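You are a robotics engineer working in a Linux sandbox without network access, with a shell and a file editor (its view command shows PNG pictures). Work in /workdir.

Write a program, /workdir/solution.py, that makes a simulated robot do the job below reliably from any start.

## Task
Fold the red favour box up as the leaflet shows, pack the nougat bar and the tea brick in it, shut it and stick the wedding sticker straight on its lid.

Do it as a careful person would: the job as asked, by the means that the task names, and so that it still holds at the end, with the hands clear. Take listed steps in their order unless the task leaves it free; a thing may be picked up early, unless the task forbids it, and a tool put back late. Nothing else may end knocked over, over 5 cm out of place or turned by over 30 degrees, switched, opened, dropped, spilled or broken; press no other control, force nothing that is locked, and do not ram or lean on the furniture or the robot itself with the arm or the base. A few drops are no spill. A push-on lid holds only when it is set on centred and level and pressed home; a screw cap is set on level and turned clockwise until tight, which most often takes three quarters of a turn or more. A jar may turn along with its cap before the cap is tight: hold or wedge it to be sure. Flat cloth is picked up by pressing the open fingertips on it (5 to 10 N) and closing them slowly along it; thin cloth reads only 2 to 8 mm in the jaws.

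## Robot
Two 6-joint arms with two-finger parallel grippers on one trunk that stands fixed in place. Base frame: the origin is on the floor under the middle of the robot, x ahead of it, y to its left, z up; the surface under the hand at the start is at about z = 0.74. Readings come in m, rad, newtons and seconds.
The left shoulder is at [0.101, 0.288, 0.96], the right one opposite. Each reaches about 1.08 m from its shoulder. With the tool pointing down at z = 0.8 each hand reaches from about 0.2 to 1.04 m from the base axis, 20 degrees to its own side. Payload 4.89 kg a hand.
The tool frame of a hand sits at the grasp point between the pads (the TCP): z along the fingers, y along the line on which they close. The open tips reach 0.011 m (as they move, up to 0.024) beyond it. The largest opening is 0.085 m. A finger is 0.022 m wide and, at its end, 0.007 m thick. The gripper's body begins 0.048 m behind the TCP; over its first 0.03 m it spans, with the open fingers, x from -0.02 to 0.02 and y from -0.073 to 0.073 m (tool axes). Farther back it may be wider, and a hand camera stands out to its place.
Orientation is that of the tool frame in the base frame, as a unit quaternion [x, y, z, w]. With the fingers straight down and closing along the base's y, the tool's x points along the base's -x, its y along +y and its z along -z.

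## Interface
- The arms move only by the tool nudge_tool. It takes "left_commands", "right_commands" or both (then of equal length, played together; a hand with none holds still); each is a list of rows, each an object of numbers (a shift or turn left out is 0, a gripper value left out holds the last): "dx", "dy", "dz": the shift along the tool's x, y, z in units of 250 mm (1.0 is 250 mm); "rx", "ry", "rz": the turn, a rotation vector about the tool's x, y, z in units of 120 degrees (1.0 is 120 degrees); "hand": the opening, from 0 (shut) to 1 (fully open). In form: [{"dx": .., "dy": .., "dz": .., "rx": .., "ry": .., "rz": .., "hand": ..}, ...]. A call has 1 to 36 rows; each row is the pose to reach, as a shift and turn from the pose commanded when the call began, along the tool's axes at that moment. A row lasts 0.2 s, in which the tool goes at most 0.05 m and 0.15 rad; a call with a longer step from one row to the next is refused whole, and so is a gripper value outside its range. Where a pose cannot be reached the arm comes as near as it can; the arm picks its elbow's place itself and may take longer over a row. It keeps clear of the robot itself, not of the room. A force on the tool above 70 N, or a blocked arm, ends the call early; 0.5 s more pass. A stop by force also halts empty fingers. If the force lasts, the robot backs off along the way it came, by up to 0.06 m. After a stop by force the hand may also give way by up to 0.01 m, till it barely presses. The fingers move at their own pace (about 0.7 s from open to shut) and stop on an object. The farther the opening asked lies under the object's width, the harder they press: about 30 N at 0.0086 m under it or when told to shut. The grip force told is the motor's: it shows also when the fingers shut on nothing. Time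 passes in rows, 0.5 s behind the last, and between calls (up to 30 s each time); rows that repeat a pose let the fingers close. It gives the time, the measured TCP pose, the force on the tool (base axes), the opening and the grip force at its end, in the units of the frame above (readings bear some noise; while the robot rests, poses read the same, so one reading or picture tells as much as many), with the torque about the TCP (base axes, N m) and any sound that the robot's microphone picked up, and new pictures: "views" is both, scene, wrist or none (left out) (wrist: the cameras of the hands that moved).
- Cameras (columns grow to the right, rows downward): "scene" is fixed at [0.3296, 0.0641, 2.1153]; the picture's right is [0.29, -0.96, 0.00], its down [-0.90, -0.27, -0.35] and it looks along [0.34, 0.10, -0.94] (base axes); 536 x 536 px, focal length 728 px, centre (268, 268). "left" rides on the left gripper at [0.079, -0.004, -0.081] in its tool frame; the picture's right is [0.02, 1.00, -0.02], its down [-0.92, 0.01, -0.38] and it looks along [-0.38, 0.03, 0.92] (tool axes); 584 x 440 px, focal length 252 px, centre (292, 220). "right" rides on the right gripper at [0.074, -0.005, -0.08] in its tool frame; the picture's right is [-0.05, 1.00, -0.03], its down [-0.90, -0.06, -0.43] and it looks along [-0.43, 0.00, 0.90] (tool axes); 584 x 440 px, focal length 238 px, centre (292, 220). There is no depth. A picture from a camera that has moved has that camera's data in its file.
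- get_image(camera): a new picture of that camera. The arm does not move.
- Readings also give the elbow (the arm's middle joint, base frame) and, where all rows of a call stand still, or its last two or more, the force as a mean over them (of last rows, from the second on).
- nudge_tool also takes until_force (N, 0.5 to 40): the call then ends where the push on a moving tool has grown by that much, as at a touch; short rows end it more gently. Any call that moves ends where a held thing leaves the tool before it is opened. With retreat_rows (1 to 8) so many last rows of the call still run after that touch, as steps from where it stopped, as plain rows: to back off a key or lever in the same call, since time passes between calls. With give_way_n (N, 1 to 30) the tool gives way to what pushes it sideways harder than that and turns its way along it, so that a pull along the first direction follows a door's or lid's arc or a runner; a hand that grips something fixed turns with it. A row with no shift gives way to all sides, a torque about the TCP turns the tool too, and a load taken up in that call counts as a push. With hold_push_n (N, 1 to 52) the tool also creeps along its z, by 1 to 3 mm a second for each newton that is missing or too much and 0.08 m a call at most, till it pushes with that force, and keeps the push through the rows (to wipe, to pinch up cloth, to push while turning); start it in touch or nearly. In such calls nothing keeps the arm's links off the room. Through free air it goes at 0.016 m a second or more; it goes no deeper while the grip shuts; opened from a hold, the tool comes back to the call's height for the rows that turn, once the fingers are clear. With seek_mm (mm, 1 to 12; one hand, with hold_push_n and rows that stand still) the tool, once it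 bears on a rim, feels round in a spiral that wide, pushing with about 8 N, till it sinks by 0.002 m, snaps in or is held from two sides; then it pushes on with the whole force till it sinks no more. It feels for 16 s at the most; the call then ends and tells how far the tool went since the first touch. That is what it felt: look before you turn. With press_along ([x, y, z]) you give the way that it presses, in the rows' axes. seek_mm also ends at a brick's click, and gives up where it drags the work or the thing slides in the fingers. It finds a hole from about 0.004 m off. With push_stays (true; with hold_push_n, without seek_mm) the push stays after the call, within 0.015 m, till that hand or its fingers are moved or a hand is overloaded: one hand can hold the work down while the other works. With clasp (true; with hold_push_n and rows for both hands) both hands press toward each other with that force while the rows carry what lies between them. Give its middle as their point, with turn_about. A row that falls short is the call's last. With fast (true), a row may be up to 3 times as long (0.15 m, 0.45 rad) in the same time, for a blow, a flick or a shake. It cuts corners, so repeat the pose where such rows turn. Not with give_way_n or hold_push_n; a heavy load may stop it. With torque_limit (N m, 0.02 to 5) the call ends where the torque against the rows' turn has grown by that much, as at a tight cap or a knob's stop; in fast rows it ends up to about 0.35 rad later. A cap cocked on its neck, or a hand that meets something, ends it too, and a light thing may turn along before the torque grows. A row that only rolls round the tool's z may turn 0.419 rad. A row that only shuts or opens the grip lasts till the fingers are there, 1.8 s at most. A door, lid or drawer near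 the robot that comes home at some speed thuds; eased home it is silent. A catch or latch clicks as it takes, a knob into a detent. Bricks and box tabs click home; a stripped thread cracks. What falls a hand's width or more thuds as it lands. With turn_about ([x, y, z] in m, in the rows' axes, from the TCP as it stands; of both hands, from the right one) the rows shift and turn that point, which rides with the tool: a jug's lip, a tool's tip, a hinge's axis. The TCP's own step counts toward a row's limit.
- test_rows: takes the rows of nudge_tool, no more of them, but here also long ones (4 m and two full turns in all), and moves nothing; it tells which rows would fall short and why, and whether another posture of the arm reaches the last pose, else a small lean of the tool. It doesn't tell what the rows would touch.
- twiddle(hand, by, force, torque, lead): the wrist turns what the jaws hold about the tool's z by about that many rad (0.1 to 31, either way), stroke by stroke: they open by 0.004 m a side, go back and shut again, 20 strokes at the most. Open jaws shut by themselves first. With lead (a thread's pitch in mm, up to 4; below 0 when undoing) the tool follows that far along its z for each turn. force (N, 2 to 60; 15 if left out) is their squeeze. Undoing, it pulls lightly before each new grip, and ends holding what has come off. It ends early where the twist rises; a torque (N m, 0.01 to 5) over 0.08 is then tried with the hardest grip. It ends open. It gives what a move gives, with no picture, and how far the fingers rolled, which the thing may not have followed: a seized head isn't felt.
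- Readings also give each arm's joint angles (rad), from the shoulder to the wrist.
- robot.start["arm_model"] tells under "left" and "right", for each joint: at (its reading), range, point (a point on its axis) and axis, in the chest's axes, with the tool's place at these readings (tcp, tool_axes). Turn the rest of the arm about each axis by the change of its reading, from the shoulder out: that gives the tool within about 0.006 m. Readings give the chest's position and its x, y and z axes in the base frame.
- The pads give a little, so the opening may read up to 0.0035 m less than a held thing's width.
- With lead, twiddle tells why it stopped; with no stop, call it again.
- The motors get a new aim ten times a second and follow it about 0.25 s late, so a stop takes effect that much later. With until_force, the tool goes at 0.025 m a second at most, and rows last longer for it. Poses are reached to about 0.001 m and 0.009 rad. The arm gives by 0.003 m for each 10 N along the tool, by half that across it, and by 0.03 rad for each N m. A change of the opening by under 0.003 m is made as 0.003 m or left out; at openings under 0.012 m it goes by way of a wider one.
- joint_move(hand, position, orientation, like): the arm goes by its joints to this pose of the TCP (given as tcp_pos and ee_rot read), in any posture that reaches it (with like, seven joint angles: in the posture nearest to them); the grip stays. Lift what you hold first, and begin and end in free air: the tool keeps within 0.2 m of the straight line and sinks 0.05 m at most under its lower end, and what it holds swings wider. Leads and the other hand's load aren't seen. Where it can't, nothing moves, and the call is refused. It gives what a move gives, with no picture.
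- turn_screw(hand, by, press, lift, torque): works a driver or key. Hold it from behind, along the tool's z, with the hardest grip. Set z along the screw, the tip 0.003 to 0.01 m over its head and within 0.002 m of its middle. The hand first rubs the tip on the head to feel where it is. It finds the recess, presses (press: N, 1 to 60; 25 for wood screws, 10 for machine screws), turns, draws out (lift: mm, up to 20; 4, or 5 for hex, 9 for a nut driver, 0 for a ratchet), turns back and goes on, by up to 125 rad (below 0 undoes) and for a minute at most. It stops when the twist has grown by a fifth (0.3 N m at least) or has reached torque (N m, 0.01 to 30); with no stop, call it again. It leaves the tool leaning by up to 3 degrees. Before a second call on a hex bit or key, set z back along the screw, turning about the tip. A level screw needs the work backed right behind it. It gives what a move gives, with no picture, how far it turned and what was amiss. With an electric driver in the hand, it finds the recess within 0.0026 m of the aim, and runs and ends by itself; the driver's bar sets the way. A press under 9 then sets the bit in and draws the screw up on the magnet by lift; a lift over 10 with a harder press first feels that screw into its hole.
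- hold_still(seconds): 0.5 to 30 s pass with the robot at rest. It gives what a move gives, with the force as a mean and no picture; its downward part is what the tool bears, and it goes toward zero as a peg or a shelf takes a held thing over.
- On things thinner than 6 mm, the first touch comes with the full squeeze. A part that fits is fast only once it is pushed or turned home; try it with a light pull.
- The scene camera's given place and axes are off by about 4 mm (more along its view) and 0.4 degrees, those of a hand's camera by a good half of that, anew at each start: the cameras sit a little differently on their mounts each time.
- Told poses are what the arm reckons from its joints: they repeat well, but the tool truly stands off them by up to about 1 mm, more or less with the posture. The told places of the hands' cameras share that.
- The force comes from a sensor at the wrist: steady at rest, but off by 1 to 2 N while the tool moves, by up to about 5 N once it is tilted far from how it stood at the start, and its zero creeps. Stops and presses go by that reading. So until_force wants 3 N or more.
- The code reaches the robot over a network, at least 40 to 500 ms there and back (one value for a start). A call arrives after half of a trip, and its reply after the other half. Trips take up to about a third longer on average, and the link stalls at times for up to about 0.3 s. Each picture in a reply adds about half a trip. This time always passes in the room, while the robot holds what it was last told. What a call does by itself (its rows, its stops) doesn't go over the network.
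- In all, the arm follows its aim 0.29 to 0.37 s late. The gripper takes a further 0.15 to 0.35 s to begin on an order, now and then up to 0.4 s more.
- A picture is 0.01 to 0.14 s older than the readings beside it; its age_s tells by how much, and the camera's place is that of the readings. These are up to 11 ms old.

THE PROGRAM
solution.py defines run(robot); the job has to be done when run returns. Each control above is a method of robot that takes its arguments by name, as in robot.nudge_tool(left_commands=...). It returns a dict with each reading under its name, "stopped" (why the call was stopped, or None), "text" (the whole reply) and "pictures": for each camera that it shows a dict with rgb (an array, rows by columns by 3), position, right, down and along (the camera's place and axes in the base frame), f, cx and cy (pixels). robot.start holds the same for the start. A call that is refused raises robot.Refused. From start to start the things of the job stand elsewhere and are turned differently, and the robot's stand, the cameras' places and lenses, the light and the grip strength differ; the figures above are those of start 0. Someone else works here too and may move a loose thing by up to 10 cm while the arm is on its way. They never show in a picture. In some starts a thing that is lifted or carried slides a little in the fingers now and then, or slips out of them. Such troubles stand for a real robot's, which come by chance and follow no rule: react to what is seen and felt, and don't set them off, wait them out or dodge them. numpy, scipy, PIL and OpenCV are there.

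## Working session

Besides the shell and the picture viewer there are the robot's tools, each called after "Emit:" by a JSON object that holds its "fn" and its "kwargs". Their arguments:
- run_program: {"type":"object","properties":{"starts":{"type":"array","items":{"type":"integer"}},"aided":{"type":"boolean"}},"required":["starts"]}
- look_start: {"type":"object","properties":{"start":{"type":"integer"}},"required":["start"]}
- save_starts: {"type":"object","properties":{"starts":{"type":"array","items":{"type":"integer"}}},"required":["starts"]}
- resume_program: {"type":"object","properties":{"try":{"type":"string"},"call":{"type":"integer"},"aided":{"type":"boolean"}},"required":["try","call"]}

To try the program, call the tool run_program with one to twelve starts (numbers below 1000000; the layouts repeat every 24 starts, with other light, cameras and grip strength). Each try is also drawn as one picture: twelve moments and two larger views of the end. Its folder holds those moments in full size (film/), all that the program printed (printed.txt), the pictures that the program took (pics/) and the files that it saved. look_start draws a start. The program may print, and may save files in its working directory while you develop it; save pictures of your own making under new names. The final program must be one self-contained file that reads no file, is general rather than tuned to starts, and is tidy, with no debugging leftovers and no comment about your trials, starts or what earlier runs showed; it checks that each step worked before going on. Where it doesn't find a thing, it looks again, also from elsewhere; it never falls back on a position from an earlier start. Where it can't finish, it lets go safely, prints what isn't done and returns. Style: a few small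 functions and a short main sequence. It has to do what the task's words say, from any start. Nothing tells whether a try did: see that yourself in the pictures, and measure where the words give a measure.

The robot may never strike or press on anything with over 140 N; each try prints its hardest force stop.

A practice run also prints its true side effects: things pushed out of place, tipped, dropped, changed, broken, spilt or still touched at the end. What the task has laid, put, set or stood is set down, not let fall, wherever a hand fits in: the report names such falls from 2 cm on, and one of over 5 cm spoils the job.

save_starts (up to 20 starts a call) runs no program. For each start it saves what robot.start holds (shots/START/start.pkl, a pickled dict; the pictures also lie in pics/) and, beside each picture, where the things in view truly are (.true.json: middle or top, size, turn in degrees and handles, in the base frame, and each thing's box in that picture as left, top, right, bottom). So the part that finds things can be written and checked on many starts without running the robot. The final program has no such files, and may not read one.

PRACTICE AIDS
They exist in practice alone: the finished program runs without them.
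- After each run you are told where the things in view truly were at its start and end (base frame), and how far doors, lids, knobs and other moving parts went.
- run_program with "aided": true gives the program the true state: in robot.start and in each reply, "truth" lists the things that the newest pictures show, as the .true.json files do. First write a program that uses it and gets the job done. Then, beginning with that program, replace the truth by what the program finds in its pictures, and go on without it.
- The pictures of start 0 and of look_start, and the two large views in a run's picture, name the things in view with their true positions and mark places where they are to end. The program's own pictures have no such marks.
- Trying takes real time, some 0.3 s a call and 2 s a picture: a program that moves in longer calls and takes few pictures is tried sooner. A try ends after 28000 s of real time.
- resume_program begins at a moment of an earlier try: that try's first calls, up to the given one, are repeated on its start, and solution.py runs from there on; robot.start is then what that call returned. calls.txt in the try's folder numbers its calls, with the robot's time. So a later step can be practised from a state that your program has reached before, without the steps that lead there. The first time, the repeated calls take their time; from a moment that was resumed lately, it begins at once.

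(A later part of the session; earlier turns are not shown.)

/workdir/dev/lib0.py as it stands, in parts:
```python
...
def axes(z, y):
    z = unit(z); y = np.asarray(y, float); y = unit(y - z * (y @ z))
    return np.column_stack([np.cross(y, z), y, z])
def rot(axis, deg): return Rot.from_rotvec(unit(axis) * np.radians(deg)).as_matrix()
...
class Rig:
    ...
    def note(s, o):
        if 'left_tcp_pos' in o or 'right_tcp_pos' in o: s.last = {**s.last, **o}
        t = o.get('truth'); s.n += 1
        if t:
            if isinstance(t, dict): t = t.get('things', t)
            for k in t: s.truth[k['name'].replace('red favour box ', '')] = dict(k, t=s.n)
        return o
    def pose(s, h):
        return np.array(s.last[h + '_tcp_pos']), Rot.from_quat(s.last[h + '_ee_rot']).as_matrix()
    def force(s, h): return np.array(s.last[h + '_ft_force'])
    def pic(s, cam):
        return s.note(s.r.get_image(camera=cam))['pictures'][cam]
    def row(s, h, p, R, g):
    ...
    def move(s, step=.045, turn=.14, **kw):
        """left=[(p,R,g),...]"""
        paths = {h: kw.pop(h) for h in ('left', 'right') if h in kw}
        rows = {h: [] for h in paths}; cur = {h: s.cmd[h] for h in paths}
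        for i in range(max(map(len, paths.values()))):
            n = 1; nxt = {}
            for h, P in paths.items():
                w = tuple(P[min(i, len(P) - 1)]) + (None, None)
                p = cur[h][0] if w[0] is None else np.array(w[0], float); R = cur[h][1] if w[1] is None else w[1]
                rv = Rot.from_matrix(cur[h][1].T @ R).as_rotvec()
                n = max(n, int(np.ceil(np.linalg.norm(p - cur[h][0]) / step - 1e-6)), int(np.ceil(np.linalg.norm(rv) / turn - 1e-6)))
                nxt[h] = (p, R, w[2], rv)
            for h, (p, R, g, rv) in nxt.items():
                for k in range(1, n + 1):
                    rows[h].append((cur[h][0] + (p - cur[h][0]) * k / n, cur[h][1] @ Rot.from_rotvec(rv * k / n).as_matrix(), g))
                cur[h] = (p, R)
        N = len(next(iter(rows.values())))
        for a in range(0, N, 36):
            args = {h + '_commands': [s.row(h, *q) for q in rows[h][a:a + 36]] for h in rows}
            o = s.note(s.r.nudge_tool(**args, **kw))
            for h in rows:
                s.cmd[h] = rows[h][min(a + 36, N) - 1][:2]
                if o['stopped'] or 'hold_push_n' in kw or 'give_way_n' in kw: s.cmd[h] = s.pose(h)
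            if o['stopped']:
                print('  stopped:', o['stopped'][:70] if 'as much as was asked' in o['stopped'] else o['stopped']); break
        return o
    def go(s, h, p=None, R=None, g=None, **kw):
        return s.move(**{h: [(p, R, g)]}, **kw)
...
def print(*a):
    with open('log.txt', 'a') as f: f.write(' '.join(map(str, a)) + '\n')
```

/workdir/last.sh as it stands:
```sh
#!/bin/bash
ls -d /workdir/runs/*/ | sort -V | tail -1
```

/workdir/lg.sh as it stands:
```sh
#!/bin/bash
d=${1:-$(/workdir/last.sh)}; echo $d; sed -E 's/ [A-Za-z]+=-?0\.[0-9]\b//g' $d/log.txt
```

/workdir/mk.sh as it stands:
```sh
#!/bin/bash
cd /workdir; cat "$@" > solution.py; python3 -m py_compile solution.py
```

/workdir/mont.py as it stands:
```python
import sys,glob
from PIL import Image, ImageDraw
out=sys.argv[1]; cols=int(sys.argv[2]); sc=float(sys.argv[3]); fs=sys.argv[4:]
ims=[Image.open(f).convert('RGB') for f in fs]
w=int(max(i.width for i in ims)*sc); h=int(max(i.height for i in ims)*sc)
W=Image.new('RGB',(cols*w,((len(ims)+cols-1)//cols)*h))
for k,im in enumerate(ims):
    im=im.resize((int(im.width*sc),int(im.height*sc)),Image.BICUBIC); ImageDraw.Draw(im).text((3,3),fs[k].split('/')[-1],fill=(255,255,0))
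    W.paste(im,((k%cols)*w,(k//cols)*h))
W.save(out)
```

```bash
cd /workdir; ./lg.sh
```

```text
/workdir/runs/008_start22/
a 110 l:[  1.1 144.   -5.9] f[-4.5 -1.3 44.3] g86.0 r:[-53.4  20.1  48.9] f[-4.2  1.1  2.2] g0.0 F=108.8 Lbe=1.3 Lfe=-1.0 Lw=1.3 box=([0.0, 0.0, 1.0], -6.0, 0)
back l:[  1.2 144.   -5.9] f[-4.2 -1.  44.3] g86.0 r:[-121.1   19.8   40. ] f[0.3 0.8 1.4] g0.0 F=58.5 Lbe=1.3 Lfe=-1.0 Lw=1.3 box=([0.0, 0.0, 1.0], -6.0, 0)
a 110 l:[  1.2 144.   -5.9] f[-4.3 -0.9 44.4] g86.0 r:[-53.6  20.1  48.8] f[-3.9  0.4  1.1] g0.0 F=108.9 Lbe=1.3 Lfe=-1.0 Lw=1.3 box=([0.0, 0.0, 1.0], -6.0, 0)
waited l:[  1.4 144.   -6. ] f[-3.4 -1.4 43.4] g86.0 r:[-53.4  20.3  49. ] f[-2.9 -0.5  1.4] g0.0 F=108.8 Lbe=1.3 Lfe=-1.0 Lw=1.3 box=([0.0, 0.0, 1.0], -6.0, 0)
back l:[  1.4 144.   -6. ] f[-3.2 -0.9 43.8] g86.0 r:[-121.1   20.2   39.8] f[-0.2  0.7  2.1] g0.0 F=63.8 Lbe=1.3 Lfe=-1.0 Lw=1.3 box=([0.0, 0.0, 1.0], -6.0, 0)
a 110 l:[  1.4 144.   -6. ] f[-2.9 -1.3 43.8] g86.0 r:[-53.4  20.   48.7] f[-3.1  0.6  2.2] g0.0 F=108.7 Lbe=1.3 Lfe=-1.0 Lw=1.3 box=([0.0, 0.0, 1.0], -6.0, 0)
waited l:[  1.5 144.1  -6. ] f[-3.6 -0.8 43.7] g86.4 r:[-53.3  20.   48.8] f[-2.6  0.6  2.2] g0.0 F=108.7 Lbe=1.3 Lfe=-1.0 Lw=1.3 box=([1.0, 0.0, 1.0], -6.0, 0)
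back l:[  1.5 144.1  -6. ] f[-4.1 -0.6 44.4] g86.4 r:[-120.9   19.8   39.4] f[0.5 0.4 1.6] g0.0 F=63.8 Lbe=1.3 Lfe=-1.0 Lw=1.3 box=([1.0, 0.0, 1.0], -6.0, 0)
a 130 l:[  1.5 144.1  -6.2] f[-4.  -0.6 44.6] g86.4 r:[-37.9  20.2  41.1] f[-3.6  0.1  2.1] g0.0 F=128.7 Lbe=1.3 Lfe=-1.0 Lw=1.3 box=([1.0, 0.0, 1.0], -6.0, 0)
back l:[  1.7 144.1  -6.3] f[-3.1 -1.2 43.6] g86.4 r:[-121.    20.4   40. ] f[0.2 0.5 1.2] g0.0 F=70.6 Lbe=1.3 Lfe=-1.0 Lw=1.3 box=([1.0, 0.0, 1.0], -6.0, 0)
a 130 l:[  1.7 144.1  -6.3] f[-3.7 -1.1 44.4] g86.4 r:[-37.9  20.2  41.3] f[-4.  -0.3  1.8] g0.0 F=128.6 Lbe=1.3 Lfe=-1.0 Lw=1.3 box=([1.0, 0.0, 1.0], -6.0, 0)
back l:[  1.7 144.1  -6.3] f[-3.2 -1.4 44.3] g86.4 r:[-121.2   19.9   40.1] f[-0.1  0.7  1.7] g0.0 F=73.1 Lbe=1.3 Lfe=-1.0 Lw=1.3 box=([1.0, 0.0, 1.0], -6.0, 0)
a 130 l:[  1.7 144.1  -6.3] f[-2.7 -1.1 43.8] g86.4 r:[-38.2  20.3  41.6] f[-3.9 -0.8  2.9] g0.0 F=128.5 Lbe=1.3 Lfe=-1.0 Lw=1.3 box=([1.0, 0.0, 1.0], -6.0, 0)
waited l:[  1.7 144.1  -6.3] f[-3.6 -1.1 44.5] g86.4 r:[-38.1  20.4  41.6] f[-2.2  0.6  2.8] g0.0 F=128.5 Lbe=1.3 Lfe=-1.0 Lw=1.3 box=([1.0, 0.0, 1.0], -6.0, 0)
back l:[  1.7 144.1  -6.3] f[-3.3 -0.9 44.3] g86.4 r:[-120.9   20.    39.9] f[0.4 0.2 1.3] g0.0 F=76.0 Lbe=1.3 Lfe=-1.0 Lw=1.3 box=([1.0, 0.0, 1.0], -6.0, 0)
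a 150 l:[  1.9 144.3  -6.3] f[-2.3 -0.6 43.2] g86.4 r:[-27.7  20.3  32.6] f[-11.3  -2.6  12.1] g0.0 F=142.9 Lbe=1.3 Lfe=-11.7 Lw=1.3 Rfe=-11.3 box=([2.0, 0.0, 1.0], -5.0, 0)
back l:[  1.9 144.4  -6.3] f[-2.5 -0.2 43.9] g86.4 r:[-121.4   20.    39.7] f[0.2 0.  1. ] g0.0 F=81.3 Lbe=1.3 Lfe=-2.1 Lw=1.3 Rfe=-2.1 box=([2.0, 0.0, 1.0], -5.0, 0)
a 160 l:[  2.2 144.6  -6.3] f[-1.1 -0.5 44.2] g86.4 r:[-24.9  20.8  30.2] f[-13.4  -1.2  21.7] g0.0 F=146.3 Lbe=1.3 Lfe=-19.0 Lw=1.3 Rfe=-18.9 box=([3.0, 0.0, 1.0], -5.0, 0)
back l:[  2.4 144.6  -6.4] f[-2.8 -0.2 45.9] g86.4 r:[-121.    20.3   39.9] f[-0.1 -0.1  1.7] g0.0 F=84.6 Lbe=1.3 Lfe=-8.4 Lw=1.3 Rfe=-8.3 box=([3.0, 0.0, 1.0], -5.0, 0)
a 170 l:[  2.4 144.5  -6.1] f[-0.4  0.1 43.8] g86.4 r:[-22.4  20.6  26.7] f[-19.7  -4.6  32.9] g0.0 F=151.1 Lbe=1.2 Lfe=-29.3 Rfe=-29.3 box=([4.0, 0.0, 1.0], -5.0, 0)
back l:[  2.8 144.5  -6.2] f[-2.4 -0.2 46. ] g86.4 r:[-121.2   20.2   40. ] f[-0.4  0.7  1.1] g0.0 F=87.8 Lbe=1.2 Lfe=-16.3 Lw=1.3 Rfe=-16.3 box=([4.0, 0.0, 1.0], -5.0, 0)
```

```bash
cd /workdir; cat > dev/t.py <<'E'
exec(open('/workdir/dev/lib0.py').read())
def project(pic,P):
    d=np.asarray(P)-pic['position']; z=d@pic['along']
    return np.stack([pic['cx']+pic['f']*(d@pic['right'])/z, pic['cy']+pic['f']*(d@pic['down'])/z],-1)
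tiles=[]
for s in range(24):
    d=pickle.load(open(f'/workdir/shots/{s}/start.pkl','rb'))
    pic=d['pictures']['scene']; res=.004
    xs=np.arange(1.2,.44,-res); ys=np.arange(.66,-.62,-res)
    P=np.stack([*np.meshgrid(xs,ys,indexing='ij'),np.full((len(xs),len(ys)),.742)],-1)
    uv=project(pic,P).astype(np.float32)
    im=cv2.remap(np.asarray(pic['rgb']),uv[...,0],uv[...,1],cv2.INTER_LINEAR)
    cv2.drawMarker(im,(int(.66/res),int((1.2-.7)/res)),(0,255,255),0,10)
    cv2.putText(im,str(s),(3,15),0,.5,(255,255,255))
    tiles.append(im)
cv2.imwrite('/workdir/v/m.png',np.vstack([np.hstack(tiles[i:i+4]) for i in range(0,24,4)])[...,::-1])
E
python3 dev/t.py
```

```text
(no output)
```

View /workdir/v/m.png

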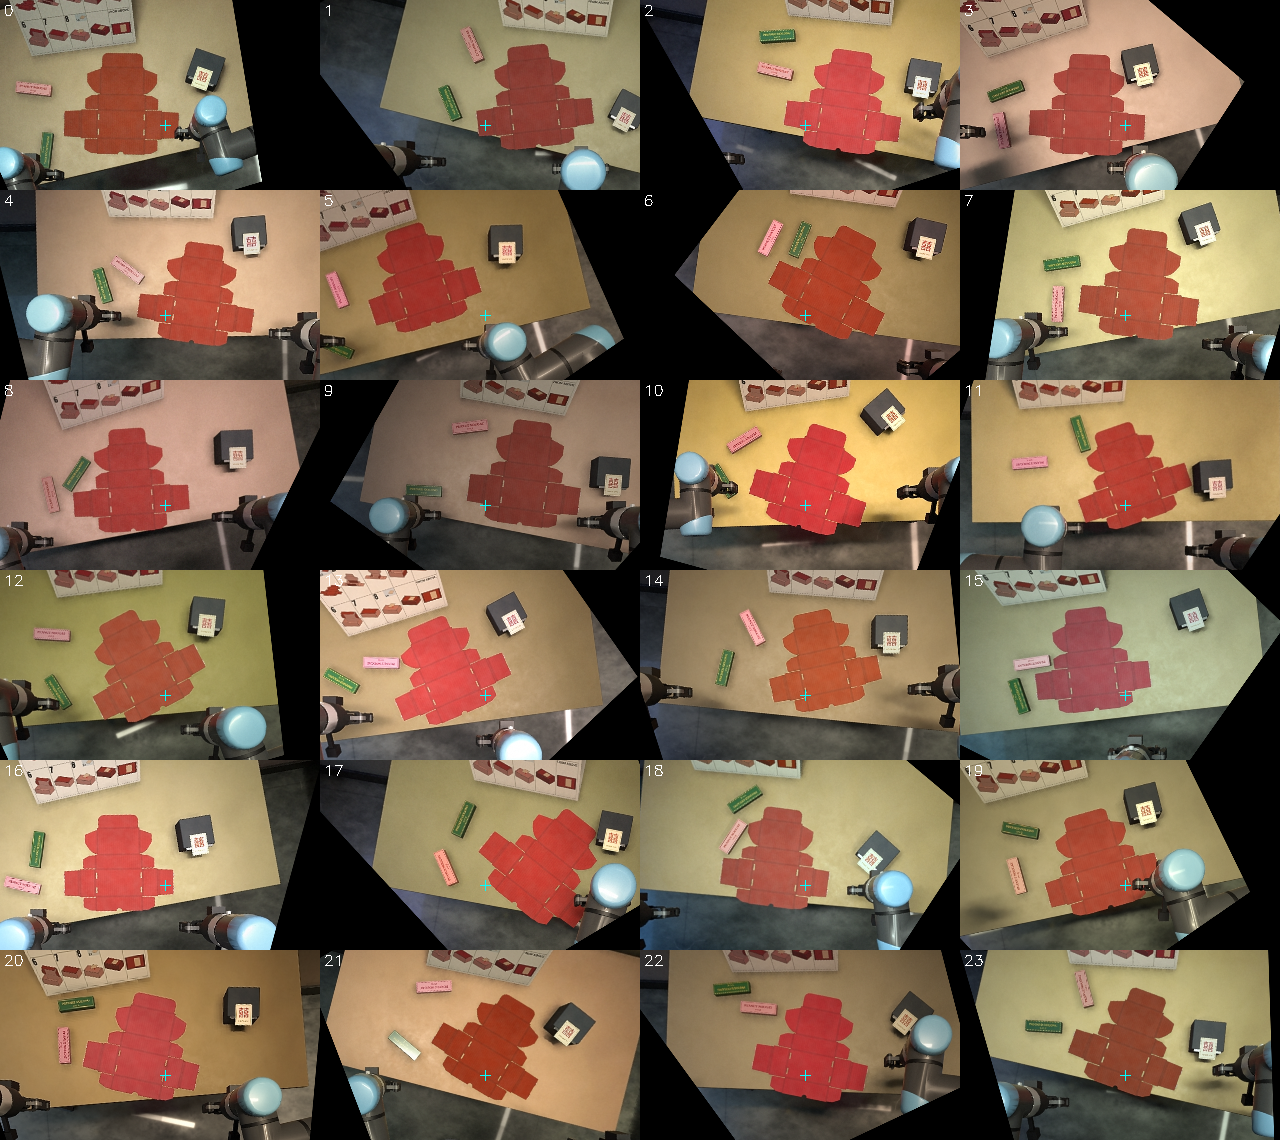

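```bash
cd /workdir; cat > dev/boxf.py <<'E'
TIP = .024
def tiplen(w): return .011 + np.sqrt(.0575**2 - (.037 - (.085 - w) / 2)**2) - .044
class Box:
    def __init__(s, G):
        T = G.truth; b = T['red favour box']
        s.o = np.array(b['centre']) - [0, 0, .0015]
        s.L, s.W = b['size'][:2]
        a = np.radians(b['yaw'] + 90)
        if 'left outer wall' in T and 'right outer wall' in T and T['left outer wall']['t'] == T['right outer wall']['t'] == b['t']:
            d = np.array(T['left outer wall']['pivot']) - T['right outer wall']['pivot']; a = np.arctan2(-d[0], d[1])
        s.R = rot(Z, np.degrees(a))
        s.H = .063
    def p(s, x, y, z): return s.o + s.R @ [x, y, z]
    def tip(s, xyz, R, g=None, off=(0, 0, TIP)):
        Rw = s.R @ R
        return (s.p(*xyz) - Rw @ np.array(off), Rw, g)
    def where(s, G, h, off=(0, 0, TIP)):
        p, R = G.pose(h); return s.R.T @ (p + R @ np.array(off) - s.o)
DOWN = axes(-Z, Y)
AB = {'front wall':'F','back wall':'B','lid':'lid','tuck flap':'tuck'}
for a in ('left','right'):
    for k,v in {'front ear':'fe','back ear':'be','outer wall':'o','wall top':'t','inner wall':'i','lid wing':'w'}.items(): AB[a+' '+k]=a[0].upper()+v
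def rep(G, B, tag, cams=(), hands=('left', 'right')):
    seen = {}
    for c in cams:
        o = G.note(G.r.get_image(camera=c))
        for k in o.get('truth', []):
            if 'now' in k: seen[AB[k['name'].replace('red favour box ', '')]] = k['now']
            elif k['name'] == 'red favour box': seen['box'] = '%d,%d,%d/%d/%d' % (*np.round(B.R.T @ (k['centre'] - B.o) * 1000), k['yaw'] + 90, k['tilt'])
    print(tag, *["%s:%.1f,%.1f,%.1f f%.0f,%.0f,%.0f g%.0f" % (h[0], *B.where(G, h) * 1000, *B.R.T @ G.force(h), G.last[h + '_gripper_width'] * 1000) for h in hands], ' '.join(f'{k}={v}' if k == 'box' else f'{k}={v:.0f}' for k, v in sorted(seen.items()) if k == 'box' or abs(v) > 1.5))
def press(G, B, h, x, y, R, f=20, off=(0, 0, TIP), z=.003):
    G.move(**{h: [B.tip((x, y, z + .011), R, None, off)]})
    o = G.move(**{h: [B.tip((x, y, z - .013), R, None, off)]}, until_force=4, step=.003)
    return G.move(**{h: [(None,)] * 5}, hold_push_n=f, push_stays=True, press_along=(G.cmd[h][1].T @ -Z).tolist())
E
sed -i "s/print('  stopped:', o\['stopped'\]\[:70\] if 'as much as was asked' in o\['stopped'\] else o\['stopped'\]); break/'as much as was asked' in o['stopped'] or print('  stopped:', o['stopped']); break/" dev/lib0.py
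cat > dev/e4.py <<'E'
def run(robot):
    G = Rig(robot); B = Box(G)
    oo = (.011, 0, .011)
    RH = rot(Y, -25) @ DOWN
    G.move(right=[B.tip((-.035, -.02, .04), RH, .085, oo)])
    press(G, B, 'right', -.035, -.02, RH, 10, oo); rep(G, B, 'press')
    p, R = G.cmd['right']; loc = B.R.T @ (p - B.o); Rl = B.R.T @ R
    B.o[:2] = [.715, -.02]; B.R = rot(Z, -2)
    G.move(right=[(B.p(*loc), B.R @ Rl)] * 3, step=.005, turn=.03, hold_push_n=10, press_along=(R.T @ -Z).tolist()); rep(G, B, 'drag', ['scene'])
    G.move(right=[B.tip((-.035, -.02, .02), RH, .085, oo)])
    G.pic('right'); B = Box(G)
    press(G, B, 'right', -.035, -.02, RH, 40, oo); rep(G, B, 'press', ['scene'])
    # side wall
    RS = rot(Z, 90) @ DOWN; off = (.011, 0, TIP); L, W, H = B.L, B.W, B.H
    RT = rot(Y, -20) @ RS
    x0 = W / 2 + H + (W - .003) + .018; ye = L / 2 - .0125
    G.move(left=[B.tip((x0, ye + .004, .06), RT, 0, off)]); rep(G, B, 'above', ['left'])
    G.move(left=[B.tip((x0, ye + .004, .012), RT, 0, off)])
    o = G.move(left=[B.tip((x0, ye + .004, -.005), RT, 0, off)], until_force=3, step=.002); rep(G, B, 'touch'); print(o['stopped'])
    z0 = B.where(G, 'left', off)[2]
    for d in (0, .002, .004):
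        G.move(left=[B.tip((x0, ye - d, z0), RT, 0, off)] * 3); rep(G, B, f'in {d}')
    r = x0 - W / 2 - H
    def at(a):
        a = np.radians(a); return (W / 2 + H * np.cos(a) + r * np.cos(1.7 * a), ye - .004, z0 + H * np.sin(a) + r * np.sin(1.7 * a))
    last = 0
    for a in (2, 6, 14, 24, 34, 44, 54):
        G.move(left=[B.tip(at(t), RT, 0, off) for t in range(last + 1, a + 1)] + [(None,)] * 2); last = a; rep(G, B, f'arc {a}', ['scene'])
    G.note(robot.hold_still(seconds=6)); rep(G, B, f'held', ['scene', 'left'])
    G.go('left', G.cmd['left'][0] + B.R @ [0, .03, .03]); rep(G, B, f'off', ['scene', 'left'])
    ye = L / 2 + 2 * H + .0069 - .0015
    G.move(left=[B.tip((0, ye + .004, .2), RS, 0, off), B.tip((0, ye + .004, .012), RS, 0, off)])
    o = G.move(left=[B.tip((0, ye + .004, -.005), RS, 0, off)], until_force=3, step=.002); rep(G, B, 'touch', ['left'])
    z0 = B.where(G, 'left', off)[2]
    for d in (0, .002, .004):
        G.move(left=[B.tip((0, ye - d, z0), RS, 0, off)] * 3); rep(G, B, f'in {d}')
    yc = L / 2 + H + .0035; r = ye - .004 - yc; last = 0
    for a in (6, 15, 30, 45, 60, 75, 90):
        G.move(left=[B.tip((0, yc + r * np.cos(t), z0 + r * np.sin(t)), RS, 0, off) for t in np.radians(np.arange(last + 3, a + 1, 3))] + [(None,)] * 2); last = a; rep(G, B, f'arc {a}', ['left'])
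E
./mk.sh dev/lib0.py dev/boxf.py dev/e4.py
```

```text
(no output)
```

Emit:
{"fn": "run_program", "kwargs": {"starts": [22], "aided": true}}

```text
start 22: the program ran to its end; ended at 84 s after 59 calls; force stops 0; side effects: fav box is still touched; fav box left inner is still touched; picture: runs/009_start22/film.png
truly, at the start (base frame, m): red favour box middle [0.73, -0.022, 0.748], turned -101.0 degrees; nougat bar middle [0.962, 0.176, 0.756], turned -95.0 degrees; red favour box inside top [0.734, -0.023, 0.749], turned -101.0 degrees; tea brick middle [1.04, 0.282, 0.756], turned 95.0 degrees; wedding sticker middle [0.884, -0.39, 0.821], turned -129.0 degrees; red favour box right inner wall middle [0.691, -0.213, 0.748], turned to 0.0 degrees (shut 90.0, open 0.0); red favour box right wall top middle [0.698, -0.179, 0.748], turned to 0.0 degrees (shut 90.0, open 0.0); label feeder middle [0.919, -0.419, 0.784], turned -129.0 degrees; red favour box right outer wall middle [0.705, -0.144, 0.748], turned to -0.0 degrees (shut 90.0, open 0.0); red favour box right back ear middle [0.793, -0.151, 0.748], turned to 0.0 degrees (shut 90.0, open 0.0); red favour box right front ear middle [0.621, -0.116, 0.748], turned to -0.0 degrees (shut 90.0, open 0.0); red favour box left inner wall middle [0.769, 0.169, 0.748], turned to 0.0 degrees (shut 90.0, open 0.0); red favour box left front ear middle [0.667, 0.107, 0.748], turned to -0.0 degrees (shut 90.0, open 0.0); red favour box left wall top middle [0.762, 0.135, 0.748], turned to 0.0 degrees (shut 90.0, open 0.0); red favour box right lid wing middle [0.883, -0.16, 0.748], turned to 0.0 degrees (shut 90.0, open 0.0); red favour box left outer wall middle [0.755, 0.1, 0.748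], turned to -0.0 degrees (shut 90.0, open 0.0)
truly, at the end (base frame, m): red favour box middle [0.72, -0.021, 0.748], turned -97.0 degrees; nougat bar middle [0.962, 0.176, 0.756], turned -95.0 degrees; red favour box inside top [0.724, -0.022, 0.749], turned -97.0 degrees; tea brick middle [1.04, 0.282, 0.756], turned 95.0 degrees; wedding sticker middle [0.884, -0.39, 0.821], turned -129.0 degrees; red favour box left inner wall middle [0.739, 0.138, 0.785], turned to 81.5 degrees (shut 90.0, open 0.0); red favour box front wall middle [0.632, -0.01, 0.748], turned to 0.0 degrees (shut 90.0, open 0.0); red favour box left wall top middle [0.739, 0.137, 0.753], turned to 10.2 degrees (shut 90.0, open 0.0); red favour box left outer wall middle [0.735, 0.103, 0.75], turned to 3.9 degrees (shut 90.0, open 0.0); red favour box right outer wall middle [0.705, -0.145, 0.748], turned to 0.0 degrees (shut 90.0, open 0.0); red favour box right front ear middle [0.619, -0.124, 0.748], turned to 0.0 degrees (shut 90.0, open 0.0); red favour box back wall middle [0.809, -0.032, 0.748], turned to 0.1 degrees (shut 90.0, open 0.0); red favour box left front ear middle [0.646, 0.103, 0.748], turned to 0.0 degrees (shut 90.0, open 0.0); red favour box left back ear middle [0.821, 0.082, 0.748], turned to 0.0 degrees (shut 90.0, open 0.0); red favour box right wall top middle [0.701, -0.18, 0.748], turned to -0.0 degrees (shut 90.0, open 0.0); red favour box right back ear middle [0.793, -0.145, 0.748], turned to 0.0 degrees (shut 90.0, open 0.0)
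truly, parts that move: red favour box right inner wall turns from 90 (shut) to 0 (open) degrees: 0 at the start, 0 to 0 on the way, -0 at the end; red favour box right wall top turns from 90 (shut) to 0 (open) degrees: 0 at the start, 0 to 0 on the way, -0 at the end; red favour box right outer wall turns from 90 (shut) to 0 (open) degrees: -0 at the start, -0 to -0 on the way, 0 at the end; red favour box right back ear turns from 90 (shut) to 0 (open) degrees: 0 at the start, 0 to 0 on the way, 0 at the end; red favour box right front ear turns from 90 (shut) to 0 (open) degrees: -0 at the start, -0 to -0 on the way, 0 at the end; red favour box left inner wall turns from 90 (shut) to 0 (open) degrees: 0 at the start, 0 to 81.5 on the way, 81.5 at the end; red favour box left front ear turns from 90 (shut) to 0 (open) degrees: -0 at the start, -0 to -0 on the way, 0 at the end; red favour box left wall top turns from 90 (shut) to 0 (open) degrees: 0 at the start, 0 to 13.5 on the way, 10.2 at the end
```

```bash
cd /workdir; ./lg.sh; d=$(./last.sh); ls $d/pics/*.png | xargs -n1 basename | tr '\n' ' '
```

```text
/workdir/runs/009_start22/
press l:-143.3,321.8,312.5 f-0,-0,-0 g85 r:-19.7,-19.9,-4.5 f-1,-5,10 g86 
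drag l:-74.9,339.1,312.5 f0,0,0 g85 r:-17.4,-19.6,-5.1 f2,-1,10 g86 box=5,0,1/-7/0
press l:-107.9,331.9,312.7 f-0,-0,-0 g85 r:-20.9,-19.7,-5.0 f-5,-6,39 g86 box=0,0,1/-7/0
above l:247.8,94.8,60.9 f1,-1,-0 g0 r:-20.9,-19.7,-5.0 f-5,-7,41 g86 box=0,0,1/-7/0
touch l:249.0,95.5,1.0 f1,-1,0 g0 r:-20.9,-19.6,-5.1 f-5,-6,41 g86 
stopped in row 9 (left hand): the force on the tool changed by as much as was asked; the commanded pose now lies on the row's line, as far along as the tool got
in 0 l:248.8,90.7,1.2 f1,0,-0 g0 r:-20.9,-19.6,-5.1 f-5,-7,41 g86 
in 0.002 l:249.2,89.2,1.3 f1,-0,-0 g0 r:-20.9,-19.6,-5.1 f-5,-6,41 g86 
in 0.004 l:248.7,88.0,1.3 f2,3,-0 g0 r:-20.9,-19.6,-5.1 f-5,-6,41 g86 
arc 2 l:248.8,87.9,10.8 f1,2,-1 g0 r:-20.8,-19.6,-5.1 f-5,-6,41 g86 B=2 box=0,0,1/-7/0
arc 6 l:247.0,86.6,30.5 f1,-0,-1 g0 r:-20.8,-19.6,-5.1 f-5,-6,41 g86 box=0,0,1/-7/0
arc 14 l:236.0,86.6,68.0 f1,-0,-1 g0 r:-20.7,-19.5,-5.1 f-5,-6,41 g86 box=0,0,1/-7/0
arc 24 l:211.9,86.5,111.3 f1,-0,-1 g0 r:-20.7,-19.5,-5.1 f-5,-6,41 g86 box=0,0,1/-7/0
arc 34 l:177.7,86.2,145.1 f1,-0,-1 g0 r:-20.7,-19.5,-5.1 f-4,-6,41 g86 box=0,0,1/-7/0
arc 44 l:136.4,86.1,168.7 f1,-0,-0 g0 r:-20.6,-19.5,-5.1 f-4,-6,41 g86 box=0,0,1/-7/0
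arc 54 l:90.3,85.5,180.7 f1,-0,-1 g0 r:-20.6,-19.4,-5.1 f-4,-5,41 g86 box=1,0,1/-7/0
held l:90.3,85.5,180.7 f1,-1,-1 g0 r:-20.5,-19.4,-5.1 f-4,-5,41 g86 box=1,0,1/-7/0
off l:89.3,115.3,210.7 f1,-0,-1 g0 r:-20.5,-19.4,-5.1 f-4,-5,41 g86 box=1,0,1/-7/0
touch l:-0.5,237.8,-0.3 f0,-1,2 g0 r:-20.5,-19.3,-5.1 f-4,-5,41 g86 box=1,0,1/-7/0
in 0 l:-0.2,236.8,-0.1 f-2,4,1 g0 r:-20.2,-19.4,-5.1 f-4,-4,41 g86 
in 0.002 l:0.0,236.6,0.0 f-3,9,1 g0 r:-20.2,-19.4,-5.1 f-3,-5,41 g86 
in 0.004 l:0.3,236.6,0.0 f-2,12,1 g0 r:-20.1,-19.5,-5.1 f-3,-6,41 g86 
arc 6 l:0.5,235.9,6.2 f0,13,0 g0 r:-20.1,-19.5,-5.1 f-3,-5,41 g86 Lo=2 box=1,0,1/-7/0
arc 15 l:0.6,234.0,16.8 f-0,11,2 g0 r:-20.0,-19.6,-5.1 f-3,-5,41 g86 Li=8 Lt=7 box=1,0,1/-7/0
arc 30 l:0.5,228.2,32.5 f-1,12,4 g0 r:-20.0,-19.6,-5.1 f-3,-6,41 g86 Li=16 Lt=14 box=1,0,1/-7/0
arc 45 l:0.6,216.8,46.7 f-2,10,7 g0 r:-20.0,-19.6,-5.1 f-3,-5,40 g86 Li=37 Lt=11 box=1,0,1/-7/0
arc 60 l:0.5,202.7,56.6 f-1,6,8 g0 r:-20.0,-19.7,-5.1 f-2,-5,41 g86 Li=56 Lt=8 box=1,0,1/-7/0
arc 75 l:0.7,186.8,62.1 f-2,3,8 g0 r:-19.9,-19.5,-5.1 f-3,-5,40 g86 Li=73 Lt=6 box=1,0,1/-7/0
arc 90 l:0.4,170.2,61.0 f1,1,0 g0 r:-19.9,-19.5,-5.1 f-3,-5,40 g86 Li=82 Lo=4 Lt=10 box=1,0,1/-7/0
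000_left.png 000_right.png 000_scene.png 008_scene.png 010_right.png 015_scene.png 017_left.png 026_scene.png 028_scene.png 030_scene.png 032_scene.png 034_scene.png 036_scene.png 038_scene.png 041_scene.png 042_left.png 044_scene.png 045_left.png 049_left.png 055_left.png 057_left.png 059_left.png 062_left.png 064_left.png 066_left.png 069_left.png 
```

```bash
cd /workdir; cat > dev/e4.py <<'E'
def run(robot):
    G = Rig(robot); B = Box(G)
    RS = rot(Z, 90) @ DOWN
    RL = rot(X, -20) @ rot(Y, -10) @ DOWN; RR = rot(X, 20) @ rot(Y, -10) @ DOWN
    def both(z): return dict(left=[B.tip((0, .12, z), RL, 0)], right=[B.tip((0, -.12, z), RR, 0)])
    G.move(**both(.02)); G.move(**both(.003), step=.004); rep(G, B, 'press')
    B.o[:2] = [.712, -.02]; B.R = rot(Z, -2)
    G.move(**both(.003), step=.005, turn=.03); rep(G, B, 'drag')
    G.move(**both(.05)); rep(G, B, 'up', ['scene', 'right']); B = Box(G)
    oo = (.011, 0, .011); off = (.011, 0, TIP); L, W, H = B.L, B.W, B.H
    RH = rot(Y, -25) @ DOWN
    RT = rot(Y, -15) @ RS
    x0 = W / 2 + H + (W - .003) + .018; ye = L / 2 - .0145
    G.move(right=[B.tip((-.02, -.03, .04), RH, .085, oo)], left=[B.tip((x0, ye + .005, .06), RT, 0, off)])
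    press(G, B, 'right', -.02, -.03, RH, 45, oo); rep(G, B, 'press')
    G.move(left=[B.tip((x0, ye + .005, .008), RT, 0, off)])
    o = G.move(left=[B.tip((x0, ye + .005, -.005), RT, 0, off)], until_force=3, step=.002); rep(G, B, 'touch')
    z0 = B.where(G, 'left', off)[2]
    G.move(left=[B.tip((x0, ye - .007, z0), RT, 0, off)] * 3, step=.002); rep(G, B, f'in')
    r = x0 - W / 2 - H
    def at(a):
        R = rot(Y, -15) @ rot(X, -np.clip(3 * a - 3, 0, 25)) @ RS
        a = np.radians(a); return B.tip((W / 2 + H * np.cos(a) + r * np.cos(1.7 * a), ye - .007, z0 + H * np.sin(a) + r * np.sin(1.7 * a)), R, 0, off)
    last = 0
    for a in (2, 6, 14, 24, 34, 44, 54):
        G.move(left=[at(t) for t in range(last + 1, a + 1)] + [(None,)] * 2); last = a; rep(G, B, f'arc {a}', ['scene'])
    G.note(robot.hold_still(seconds=6)); rep(G, B, f'held', ['scene', 'left', 'right'])
    G.go('left', G.cmd['left'][0] + B.R @ [0, .03, .03]); rep(G, B, f'off', ['scene', 'left'])
E
./mk.sh dev/lib0.py dev/boxf.py dev/e4.py
```

```text
(no output)
```

Emit:
{"fn": "run_program", "kwargs": {"starts": [22], "aided": true}}

```text
start 22: the program ran to its end; ended at 53 s after 34 calls; force stops 0; side effects: fav box is still touched; picture: runs/010_start22/film.png
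truly, at the start (base frame, m): red favour box middle [0.73, -0.022, 0.748], turned -101.0 degrees; nougat bar middle [0.962, 0.176, 0.756], turned -95.0 degrees; red favour box inside top [0.734, -0.023, 0.749], turned -101.0 degrees; tea brick middle [1.04, 0.282, 0.756], turned 95.0 degrees; wedding sticker middle [0.884, -0.39, 0.821], turned -129.0 degrees; red favour box right inner wall middle [0.691, -0.213, 0.748], turned to 0.0 degrees (shut 90.0, open 0.0); red favour box right wall top middle [0.698, -0.179, 0.748], turned to 0.0 degrees (shut 90.0, open 0.0); label feeder middle [0.919, -0.419, 0.784], turned -129.0 degrees; red favour box right outer wall middle [0.705, -0.144, 0.748], turned to -0.0 degrees (shut 90.0, open 0.0); red favour box right back ear middle [0.793, -0.151, 0.748], turned to 0.0 degrees (shut 90.0, open 0.0); red favour box right front ear middle [0.621, -0.116, 0.748], turned to -0.0 degrees (shut 90.0, open 0.0); red favour box left inner wall middle [0.769, 0.169, 0.748], turned to 0.0 degrees (shut 90.0, open 0.0); red favour box left front ear middle [0.667, 0.107, 0.748], turned to -0.0 degrees (shut 90.0, open 0.0); red favour box left wall top middle [0.762, 0.135, 0.748], turned to 0.0 degrees (shut 90.0, open 0.0); red favour box right lid wing middle [0.883, -0.16, 0.748], turned to 0.0 degrees (shut 90.0, open 0.0); red favour box left outer wall middle [0.755, 0.1, 0.748], turned to -0.0 degrees (shut 90.0, open 0.0)
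truly, at the end (base frame, m): red favour box middle [0.719, -0.02, 0.748], turned -96.0 degrees; nougat bar middle [0.962, 0.176, 0.756], turned -95.0 degrees; red favour box inside top [0.723, -0.021, 0.749], turned -96.0 degrees; tea brick middle [1.04, 0.282, 0.756], turned 95.0 degrees; wedding sticker middle [0.884, -0.39, 0.821], turned -129.0 degrees; red favour box front wall middle [0.63, -0.012, 0.748], turned to 0.0 degrees (shut 90.0, open 0.0); red favour box right outer wall middle [0.707, -0.144, 0.748], turned to 0.0 degrees (shut 90.0, open 0.0); red favour box back wall middle [0.808, -0.029, 0.749], turned to 1.1 degrees (shut 90.0, open 0.0); red favour box right front ear middle [0.62, -0.126, 0.748], turned to 0.0 degrees (shut 90.0, open 0.0); red favour box right wall top middle [0.703, -0.18, 0.748], turned to 0.0 degrees (shut 90.0, open 0.0); red favour box right back ear middle [0.795, -0.143, 0.749], turned to 0.0 degrees (shut 90.0, open 0.0); red favour box left outer wall middle [0.731, 0.104, 0.748], turned to 0.0 degrees (shut 90.0, open 0.0); red favour box left front ear middle [0.642, 0.102, 0.748], turned to 0.0 degrees (shut 90.0, open 0.0); red favour box right inner wall middle [0.7, -0.214, 0.748], turned to -0.0 degrees (shut 90.0, open 0.0); red favour box left back ear middle [0.817, 0.085, 0.749], turned to 0.0 degrees (shut 90.0, open 0.0); red favour box left wall top middle [0.734, 0.139, 0.748], turned to 0.0 degrees (shut 90.0, open 0.0)
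truly, parts that move: red favour box right inner wall turns from 90 (shut) to 0 (open) degrees: 0 at the start, 0 to 0 on the way, -0 at the end; red favour box right wall top turns from 90 (shut) to 0 (open) degrees: 0 at the start, 0 to 0 on the way, 0 at the end; red favour box right outer wall turns from 90 (shut) to 0 (open) degrees: -0 at the start, -0 to -0 on the way, 0 at the end; red favour box right back ear turns from 90 (shut) to 0 (open) degrees: 0 at the start, 0 to 0 on the way, 0 at the end; red favour box right front ear turns from 90 (shut) to 0 (open) degrees: -0 at the start, -0 to -0 on the way, 0 at the end; red favour box left inner wall turns from 90 (shut) to 0 (open) degrees: 0 at the start, 0 to 0 on the way, -0 at the end; red favour box left front ear turns from 90 (shut) to 0 (open) degrees: -0 at the start, -0 to -0 on the way, 0 at the end; red favour box left wall top turns from 90 (shut) to 0 (open) degrees: 0 at the start, 0 to 0 on the way, 0 at the end
```

```bash
cd /workdir; ./lg.sh; d=$(./last.sh); python3 mont.py v/m.png 3 0.8 $(ls $d/pics/*.png | tail -6)
```

```text
/workdir/runs/010_start22/
press l:0.0,119.6,5.2 f-1,-0,4 g0 r:0.2,-120.1,5.4 f-1,-2,7 g0 
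drag l:1.0,120.4,4.9 f3,-1,4 g0 r:0.3,-119.7,5.4 f-2,-1,6 g0 
up l:-0.3,120.0,49.5 f1,0,-2 g0 r:0.2,-119.3,50.0 f-1,-0,0 g0 box=5,0,1/-5/0
press l:248.4,93.6,61.0 f1,-0,-0 g0 r:-4.6,-29.5,-5.0 f-10,-9,44 g86 
touch l:248.7,94.2,1.1 f1,-0,0 g0 r:-4.5,-29.5,-5.0 f-9,-8,45 g86 
in l:249.9,84.9,0.8 f3,6,0 g0 r:-3.8,-29.6,-5.1 f-7,-8,44 g86 
arc 2 l:249.2,83.6,9.6 f2,4,-1 g0 r:-3.4,-29.7,-5.1 f-6,-9,44 g86 B=2 box=1,0,1/-5/0
arc 6 l:247.1,82.3,27.0 f1,5,-2 g0 r:-3.3,-29.8,-5.1 f-6,-9,44 g86 B=6 box=1,-1,1/-6/0 lid=4
arc 14 l:237.3,81.4,62.8 f2,4,-3 g0 r:-3.2,-29.8,-5.1 f-5,-8,44 g86 B=14 box=1,-1,1/-6/0 lid=10
arc 24 l:214.0,80.0,104.8 f1,0,-2 g0 r:-3.2,-29.7,-5.1 f-5,-8,44 g86 box=1,-1,1/-6/0
arc 34 l:180.3,80.5,139.3 f1,-0,-2 g0 r:-3.0,-29.6,-5.2 f-5,-8,44 g86 box=1,-1,1/-6/0
arc 44 l:138.3,80.2,163.6 f1,-0,-2 g0 r:-3.0,-29.6,-5.2 f-4,-8,44 g86 box=1,-1,1/-6/0
arc 54 l:92.5,80.1,174.7 f1,-1,-2 g0 r:-3.0,-29.5,-5.2 f-4,-8,43 g86 box=1,-1,1/-6/0
held l:92.5,80.0,174.7 f1,-1,-2 g0 r:-2.9,-29.4,-5.2 f-4,-8,44 g86 box=2,0,1/-6/0
off l:91.8,110.6,204.5 f1,-0,-2 g0 r:-2.9,-29.5,-5.2 f-4,-9,43 g86 box=2,0,1/-6/0
```

View /workdir/v/m.png

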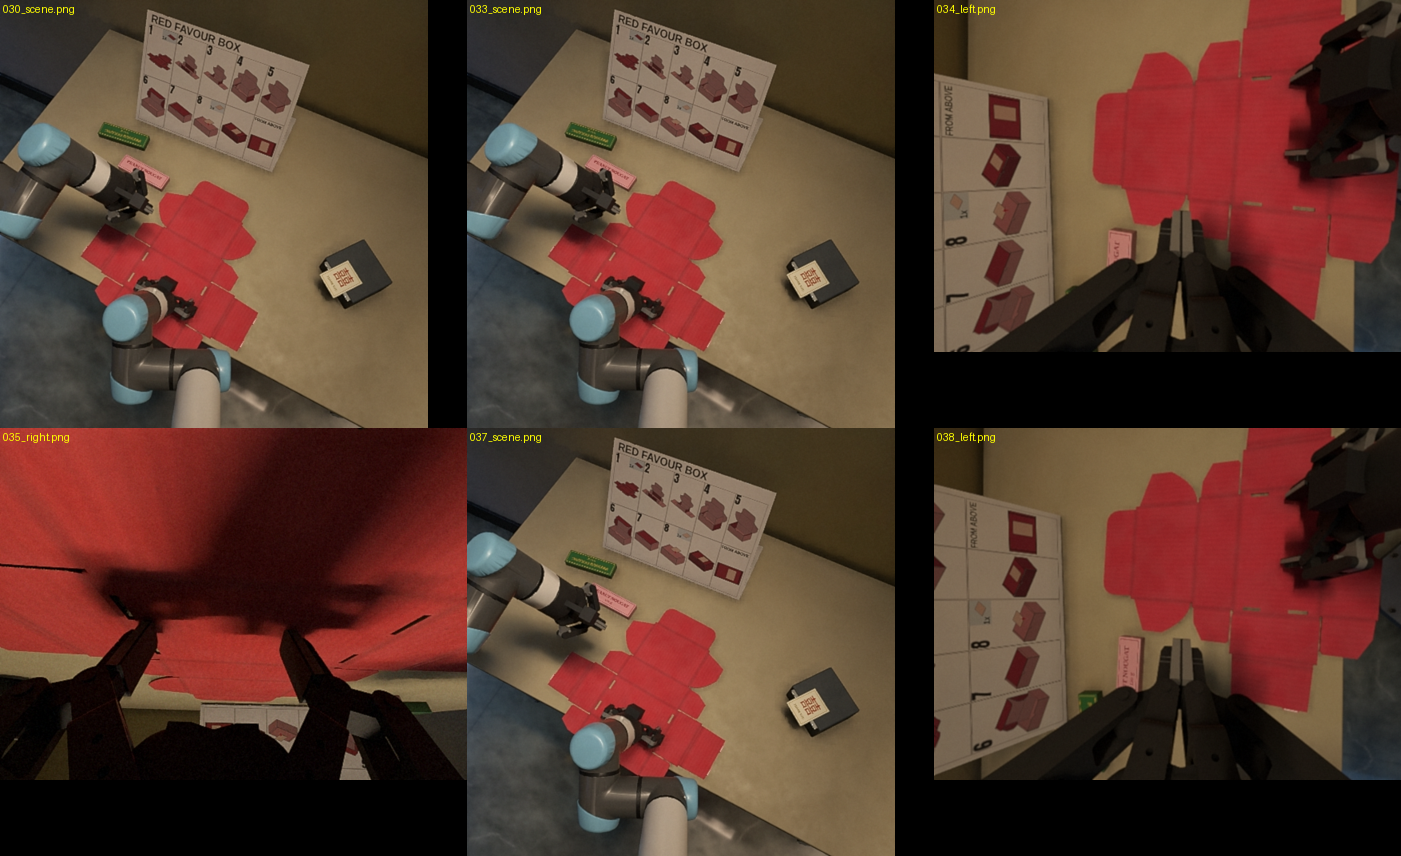

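```bash
cd /workdir; cat > dev/e5.py <<'E'
def run(robot):
    G = Rig(robot); G.pic('scene'); B = Box(G)
    RS = rot(Z, 90) @ DOWN; off = (.011, 0, TIP); L, W, H = B.L, B.W, B.H
    l = ['left']
    def f(): return np.round(B.R.T @ G.force('left') - f0, 1)
    G.move(left=[B.tip((0, .13, .1), RS), B.tip((0, .13, .01), RS)] + [(None,)] * 4); f0 = B.R.T @ G.force('left')
    G.move(left=[B.tip((0, .13, .0), RS)] * 4, step=.003); rep(G, B, 'on card', (), l); print(f())
    for d in (.003, .006, .009, .012, .016, .02):
        G.move(left=[B.tip((0, .13 + d, .0), RS)] * 4, step=.003); a = f(); y = B.where(G, 'left')[1]
        G.note(robot.hold_still(seconds=3)); G.note(robot.hold_still(seconds=1)); print(d, a, round(y * 1000, 1), f(), round(B.where(G, 'left')[1] * 1000, 1))
    ye = L / 2 + 2 * H + .0069
    G.move(left=[B.tip((0, .15, .012), RS), B.tip((0, ye + .004, .012), RS, 0, off)])
    o = G.move(left=[B.tip((0, ye + .004, -.005), RS, 0, off)], until_force=3, step=.002)
    z0 = B.where(G, 'left', off)[2]
    G.move(left=[B.tip((0, ye - .003, z0), RS, 0, off)] * 2, step=.002)
    yc = L / 2 + H + .0055; r = ye - .003 - yc
    def arc(a, b): return [B.tip((0, yc + r * np.cos(t), z0 + (r-.002) * np.sin(t)), RS, 0, off) for t in np.radians(np.linspace(a, b, 12))]
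    G.move(left=arc(0, 85)); rep(G, B, 'arc', l, l)
    G.move(left=[B.tip((0, yc + .002, .04), RS, 0, off)]); G.note(robot.hold_still(seconds=10)); rep(G, B, 'held', l, l)
    G.move(left=[B.tip((0, yc + .06, .04), RS, 0, off)]); rep(G, B, 'free', l, l)
    G.move(left=[B.tip((0, yc + .06, .08), RS), B.tip((0, yc + .01, .08), RS), B.tip((0, yc + .01, .04), RS)])
    for y, z in ((.03, .025), (.04, .003), (.04, .003)):
        G.move(left=[B.tip((0, yc + y, z), RS)], step=.01); G.note(robot.hold_still(seconds=10)); rep(G, B, 'flat', l, l)
        G.move(left=[B.tip((0, yc, .07), RS)]); rep(G, B, 'free', l, l)
E
./mk.sh dev/lib0.py dev/boxf.py dev/e5.py
```

```text
(no output)
```

Emit:
{"fn": "resume_program", "kwargs": {"try": "010_start22", "call": 34, "aided": true}}

```text
start 22: the program ran to its end; ended at 167 s after 47 calls; force stops 0; side effects: fav box is still touched; picture: runs/011_start22/film.png
truly, at the start (base frame, m): red favour box middle [0.73, -0.022, 0.748], turned -101.0 degrees; nougat bar middle [0.962, 0.176, 0.756], turned -95.0 degrees; red favour box inside top [0.734, -0.023, 0.749], turned -101.0 degrees; tea brick middle [1.04, 0.282, 0.756], turned 95.0 degrees; wedding sticker middle [0.884, -0.39, 0.821], turned -129.0 degrees; red favour box right inner wall middle [0.691, -0.213, 0.748], turned to 0.0 degrees (shut 90.0, open 0.0); red favour box right wall top middle [0.698, -0.179, 0.748], turned to 0.0 degrees (shut 90.0, open 0.0); label feeder middle [0.919, -0.419, 0.784], turned -129.0 degrees; red favour box right outer wall middle [0.705, -0.144, 0.748], turned to -0.0 degrees (shut 90.0, open 0.0); red favour box right back ear middle [0.793, -0.151, 0.748], turned to 0.0 degrees (shut 90.0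, open 0.0); red favour box right front ear middle [0.621, -0.116, 0.748], turned to -0.0 degrees (shut 90.0, open 0.0); red favour box left inner wall middle [0.769, 0.169, 0.748], turned to 0.0 degrees (shut 90.0, open 0.0); red favour box left front ear middle [0.667, 0.107, 0.748], turned to -0.0 degrees (shut 90.0, open 0.0); red favour box left wall top middle [0.762, 0.135, 0.748], turned to 0.0 degrees (shut 90.0, open 0.0); red favour box right lid wing middle [0.883, -0.16, 0.748], turned to 0.0 degrees (shut 90.0, open 0.0); red favour box left outer wall middle [0.755, 0.1, 0.748], turned to -0.0 degrees (shut 90.0, open 0.0)
truly, at the end (base frame, m): red favour box middle [0.719, -0.02, 0.748], turned -95.0 degrees; nougat bar middle [0.962, 0.176, 0.756], turned -95.0 degrees; red favour box inside top [0.723, -0.02, 0.749], turned -95.0 degrees; tea brick middle [1.04, 0.282, 0.756], turned 95.0 degrees; wedding sticker middle [0.884, -0.39, 0.821], turned -129.0 degrees; red favour box front wall middle [0.63, -0.012, 0.748], turned to 0.0 degrees (shut 90.0, open 0.0); red favour box left inner wall middle [0.737, 0.173, 0.755], turned to 13.4 degrees (shut 90.0, open 0.0); red favour box left wall top middle [0.734, 0.139, 0.748], turned to -0.1 degrees (shut 90.0, open 0.0); red favour box right outer wall middle [0.708, -0.144, 0.748], turned to 0.0 degrees (shut 90.0, open 0.0); red favour box left outer wall middle [0.731, 0.104, 0.748], turned to 0.1 degrees (shut 90.0, open 0.0); red favour box back wall middle [0.808, -0.028, 0.749], turned to 1.1 degrees (shut 90.0, open 0.0); red favour box right front ear middle [0.621, -0.126, 0.748], turned to 0.0 degrees (shut 90.0, open 0.0); red favour box right wall top middle [0.704, -0.179, 0.748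], turned to 0.0 degrees (shut 90.0, open 0.0); red favour box right back ear middle [0.796, -0.142, 0.749], turned to 0.0 degrees (shut 90.0, open 0.0); red favour box left front ear middle [0.642, 0.102, 0.748], turned to 0.0 degrees (shut 90.0, open 0.0); red favour box left back ear middle [0.817, 0.086, 0.749], turned to 0.0 degrees (shut 90.0, open 0.0)
truly, parts that move: red favour box right inner wall turns from 90 (shut) to 0 (open) degrees: 0 at the start, 0 to 0 on the way, -0 at the end; red favour box right wall top turns from 90 (shut) to 0 (open) degrees: 0 at the start, 0 to 0 on the way, 0 at the end; red favour box right outer wall turns from 90 (shut) to 0 (open) degrees: -0 at the start, -0 to -0 on the way, 0 at the end; red favour box right back ear turns from 90 (shut) to 0 (open) degrees: 0 at the start, 0 to 0 on the way, 0 at the end; red favour box right front ear turns from 90 (shut) to 0 (open) degrees: -0 at the start, -0 to -0 on the way, 0 at the end; red favour box left inner wall turns from 90 (shut) to 0 (open) degrees: 0 at the start, 0 to 75.4 on the way, 13.4 at the end; red favour box left front ear turns from 90 (shut) to 0 (open) degrees: -0 at the start, -0 to -0 on the way, 0 at the end; red favour box left wall top turns from 90 (shut) to 0 (open) degrees: 0 at the start, -3.7 to 13.8 on the way, -0.1 at the end
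```

```bash
cd /workdir; ./lg.sh
```

```text
/workdir/runs/011_start22/
on card l:1.2,128.8,2.7 f-0,-0,5 g0 
[-0.6 -0.3  4.8]
0.003 [ 0.1 -2.2  4.2] 131.3 [ 0.1 -2.   4.1] 131.3
0.006 [-0.1 -2.7  4. ] 134.0 [ 0.2 -2.6  3.8] 134.0
0.009 [-0.1 -2.8  4.2] 136.9 [-0.1 -2.5  4. ] 136.9
0.012 [ 0.2 -3.7  5.5] 139.6 [ 0.6 -3.5  6.2] 139.8
0.016 [ 1.2 -3.   4.7] 144.0 [ 1.  -2.9  4.8] 144.1
0.02 [ 0.7 -4.5  6.9] 147.3 [ 0.6 -4.3  6.6] 147.3
arc l:-0.2,178.4,58.9 f0,2,0 g0 Li=67 Lo=6 Lt=14 box=0,0,1/-5/0
held l:0.3,174.6,40.3 f0,1,1 g0 Li=75 Lo=2 Lt=13 box=0,0,1/-5/0
free l:0.5,232.2,39.9 f0,-0,0 g0 Li=43 Lt=3 box=0,0,1/-5/0
flat l:0.3,191.9,24.6 f0,-0,-0 g0 Li=29 box=0,0,1/-5/0
free l:-0.4,161.8,69.5 f-0,-0,-0 g0 Li=34 box=0,0,1/-5/0
flat l:0.3,201.3,3.3 f0,-0,1 g0 Li=4 Lt=-4 box=0,0,1/-5/0
free l:-0.4,161.1,69.7 f1,0,-1 g0 Li=15 box=0,0,1/-5/0
flat l:-0.3,201.2,2.8 f-0,-0,0 g0 Li=2 Lt=-2 box=0,0,1/-5/0
free l:-0.4,161.1,70.2 f0,0,-0 g0 Li=13 box=0,0,1/-5/0
```

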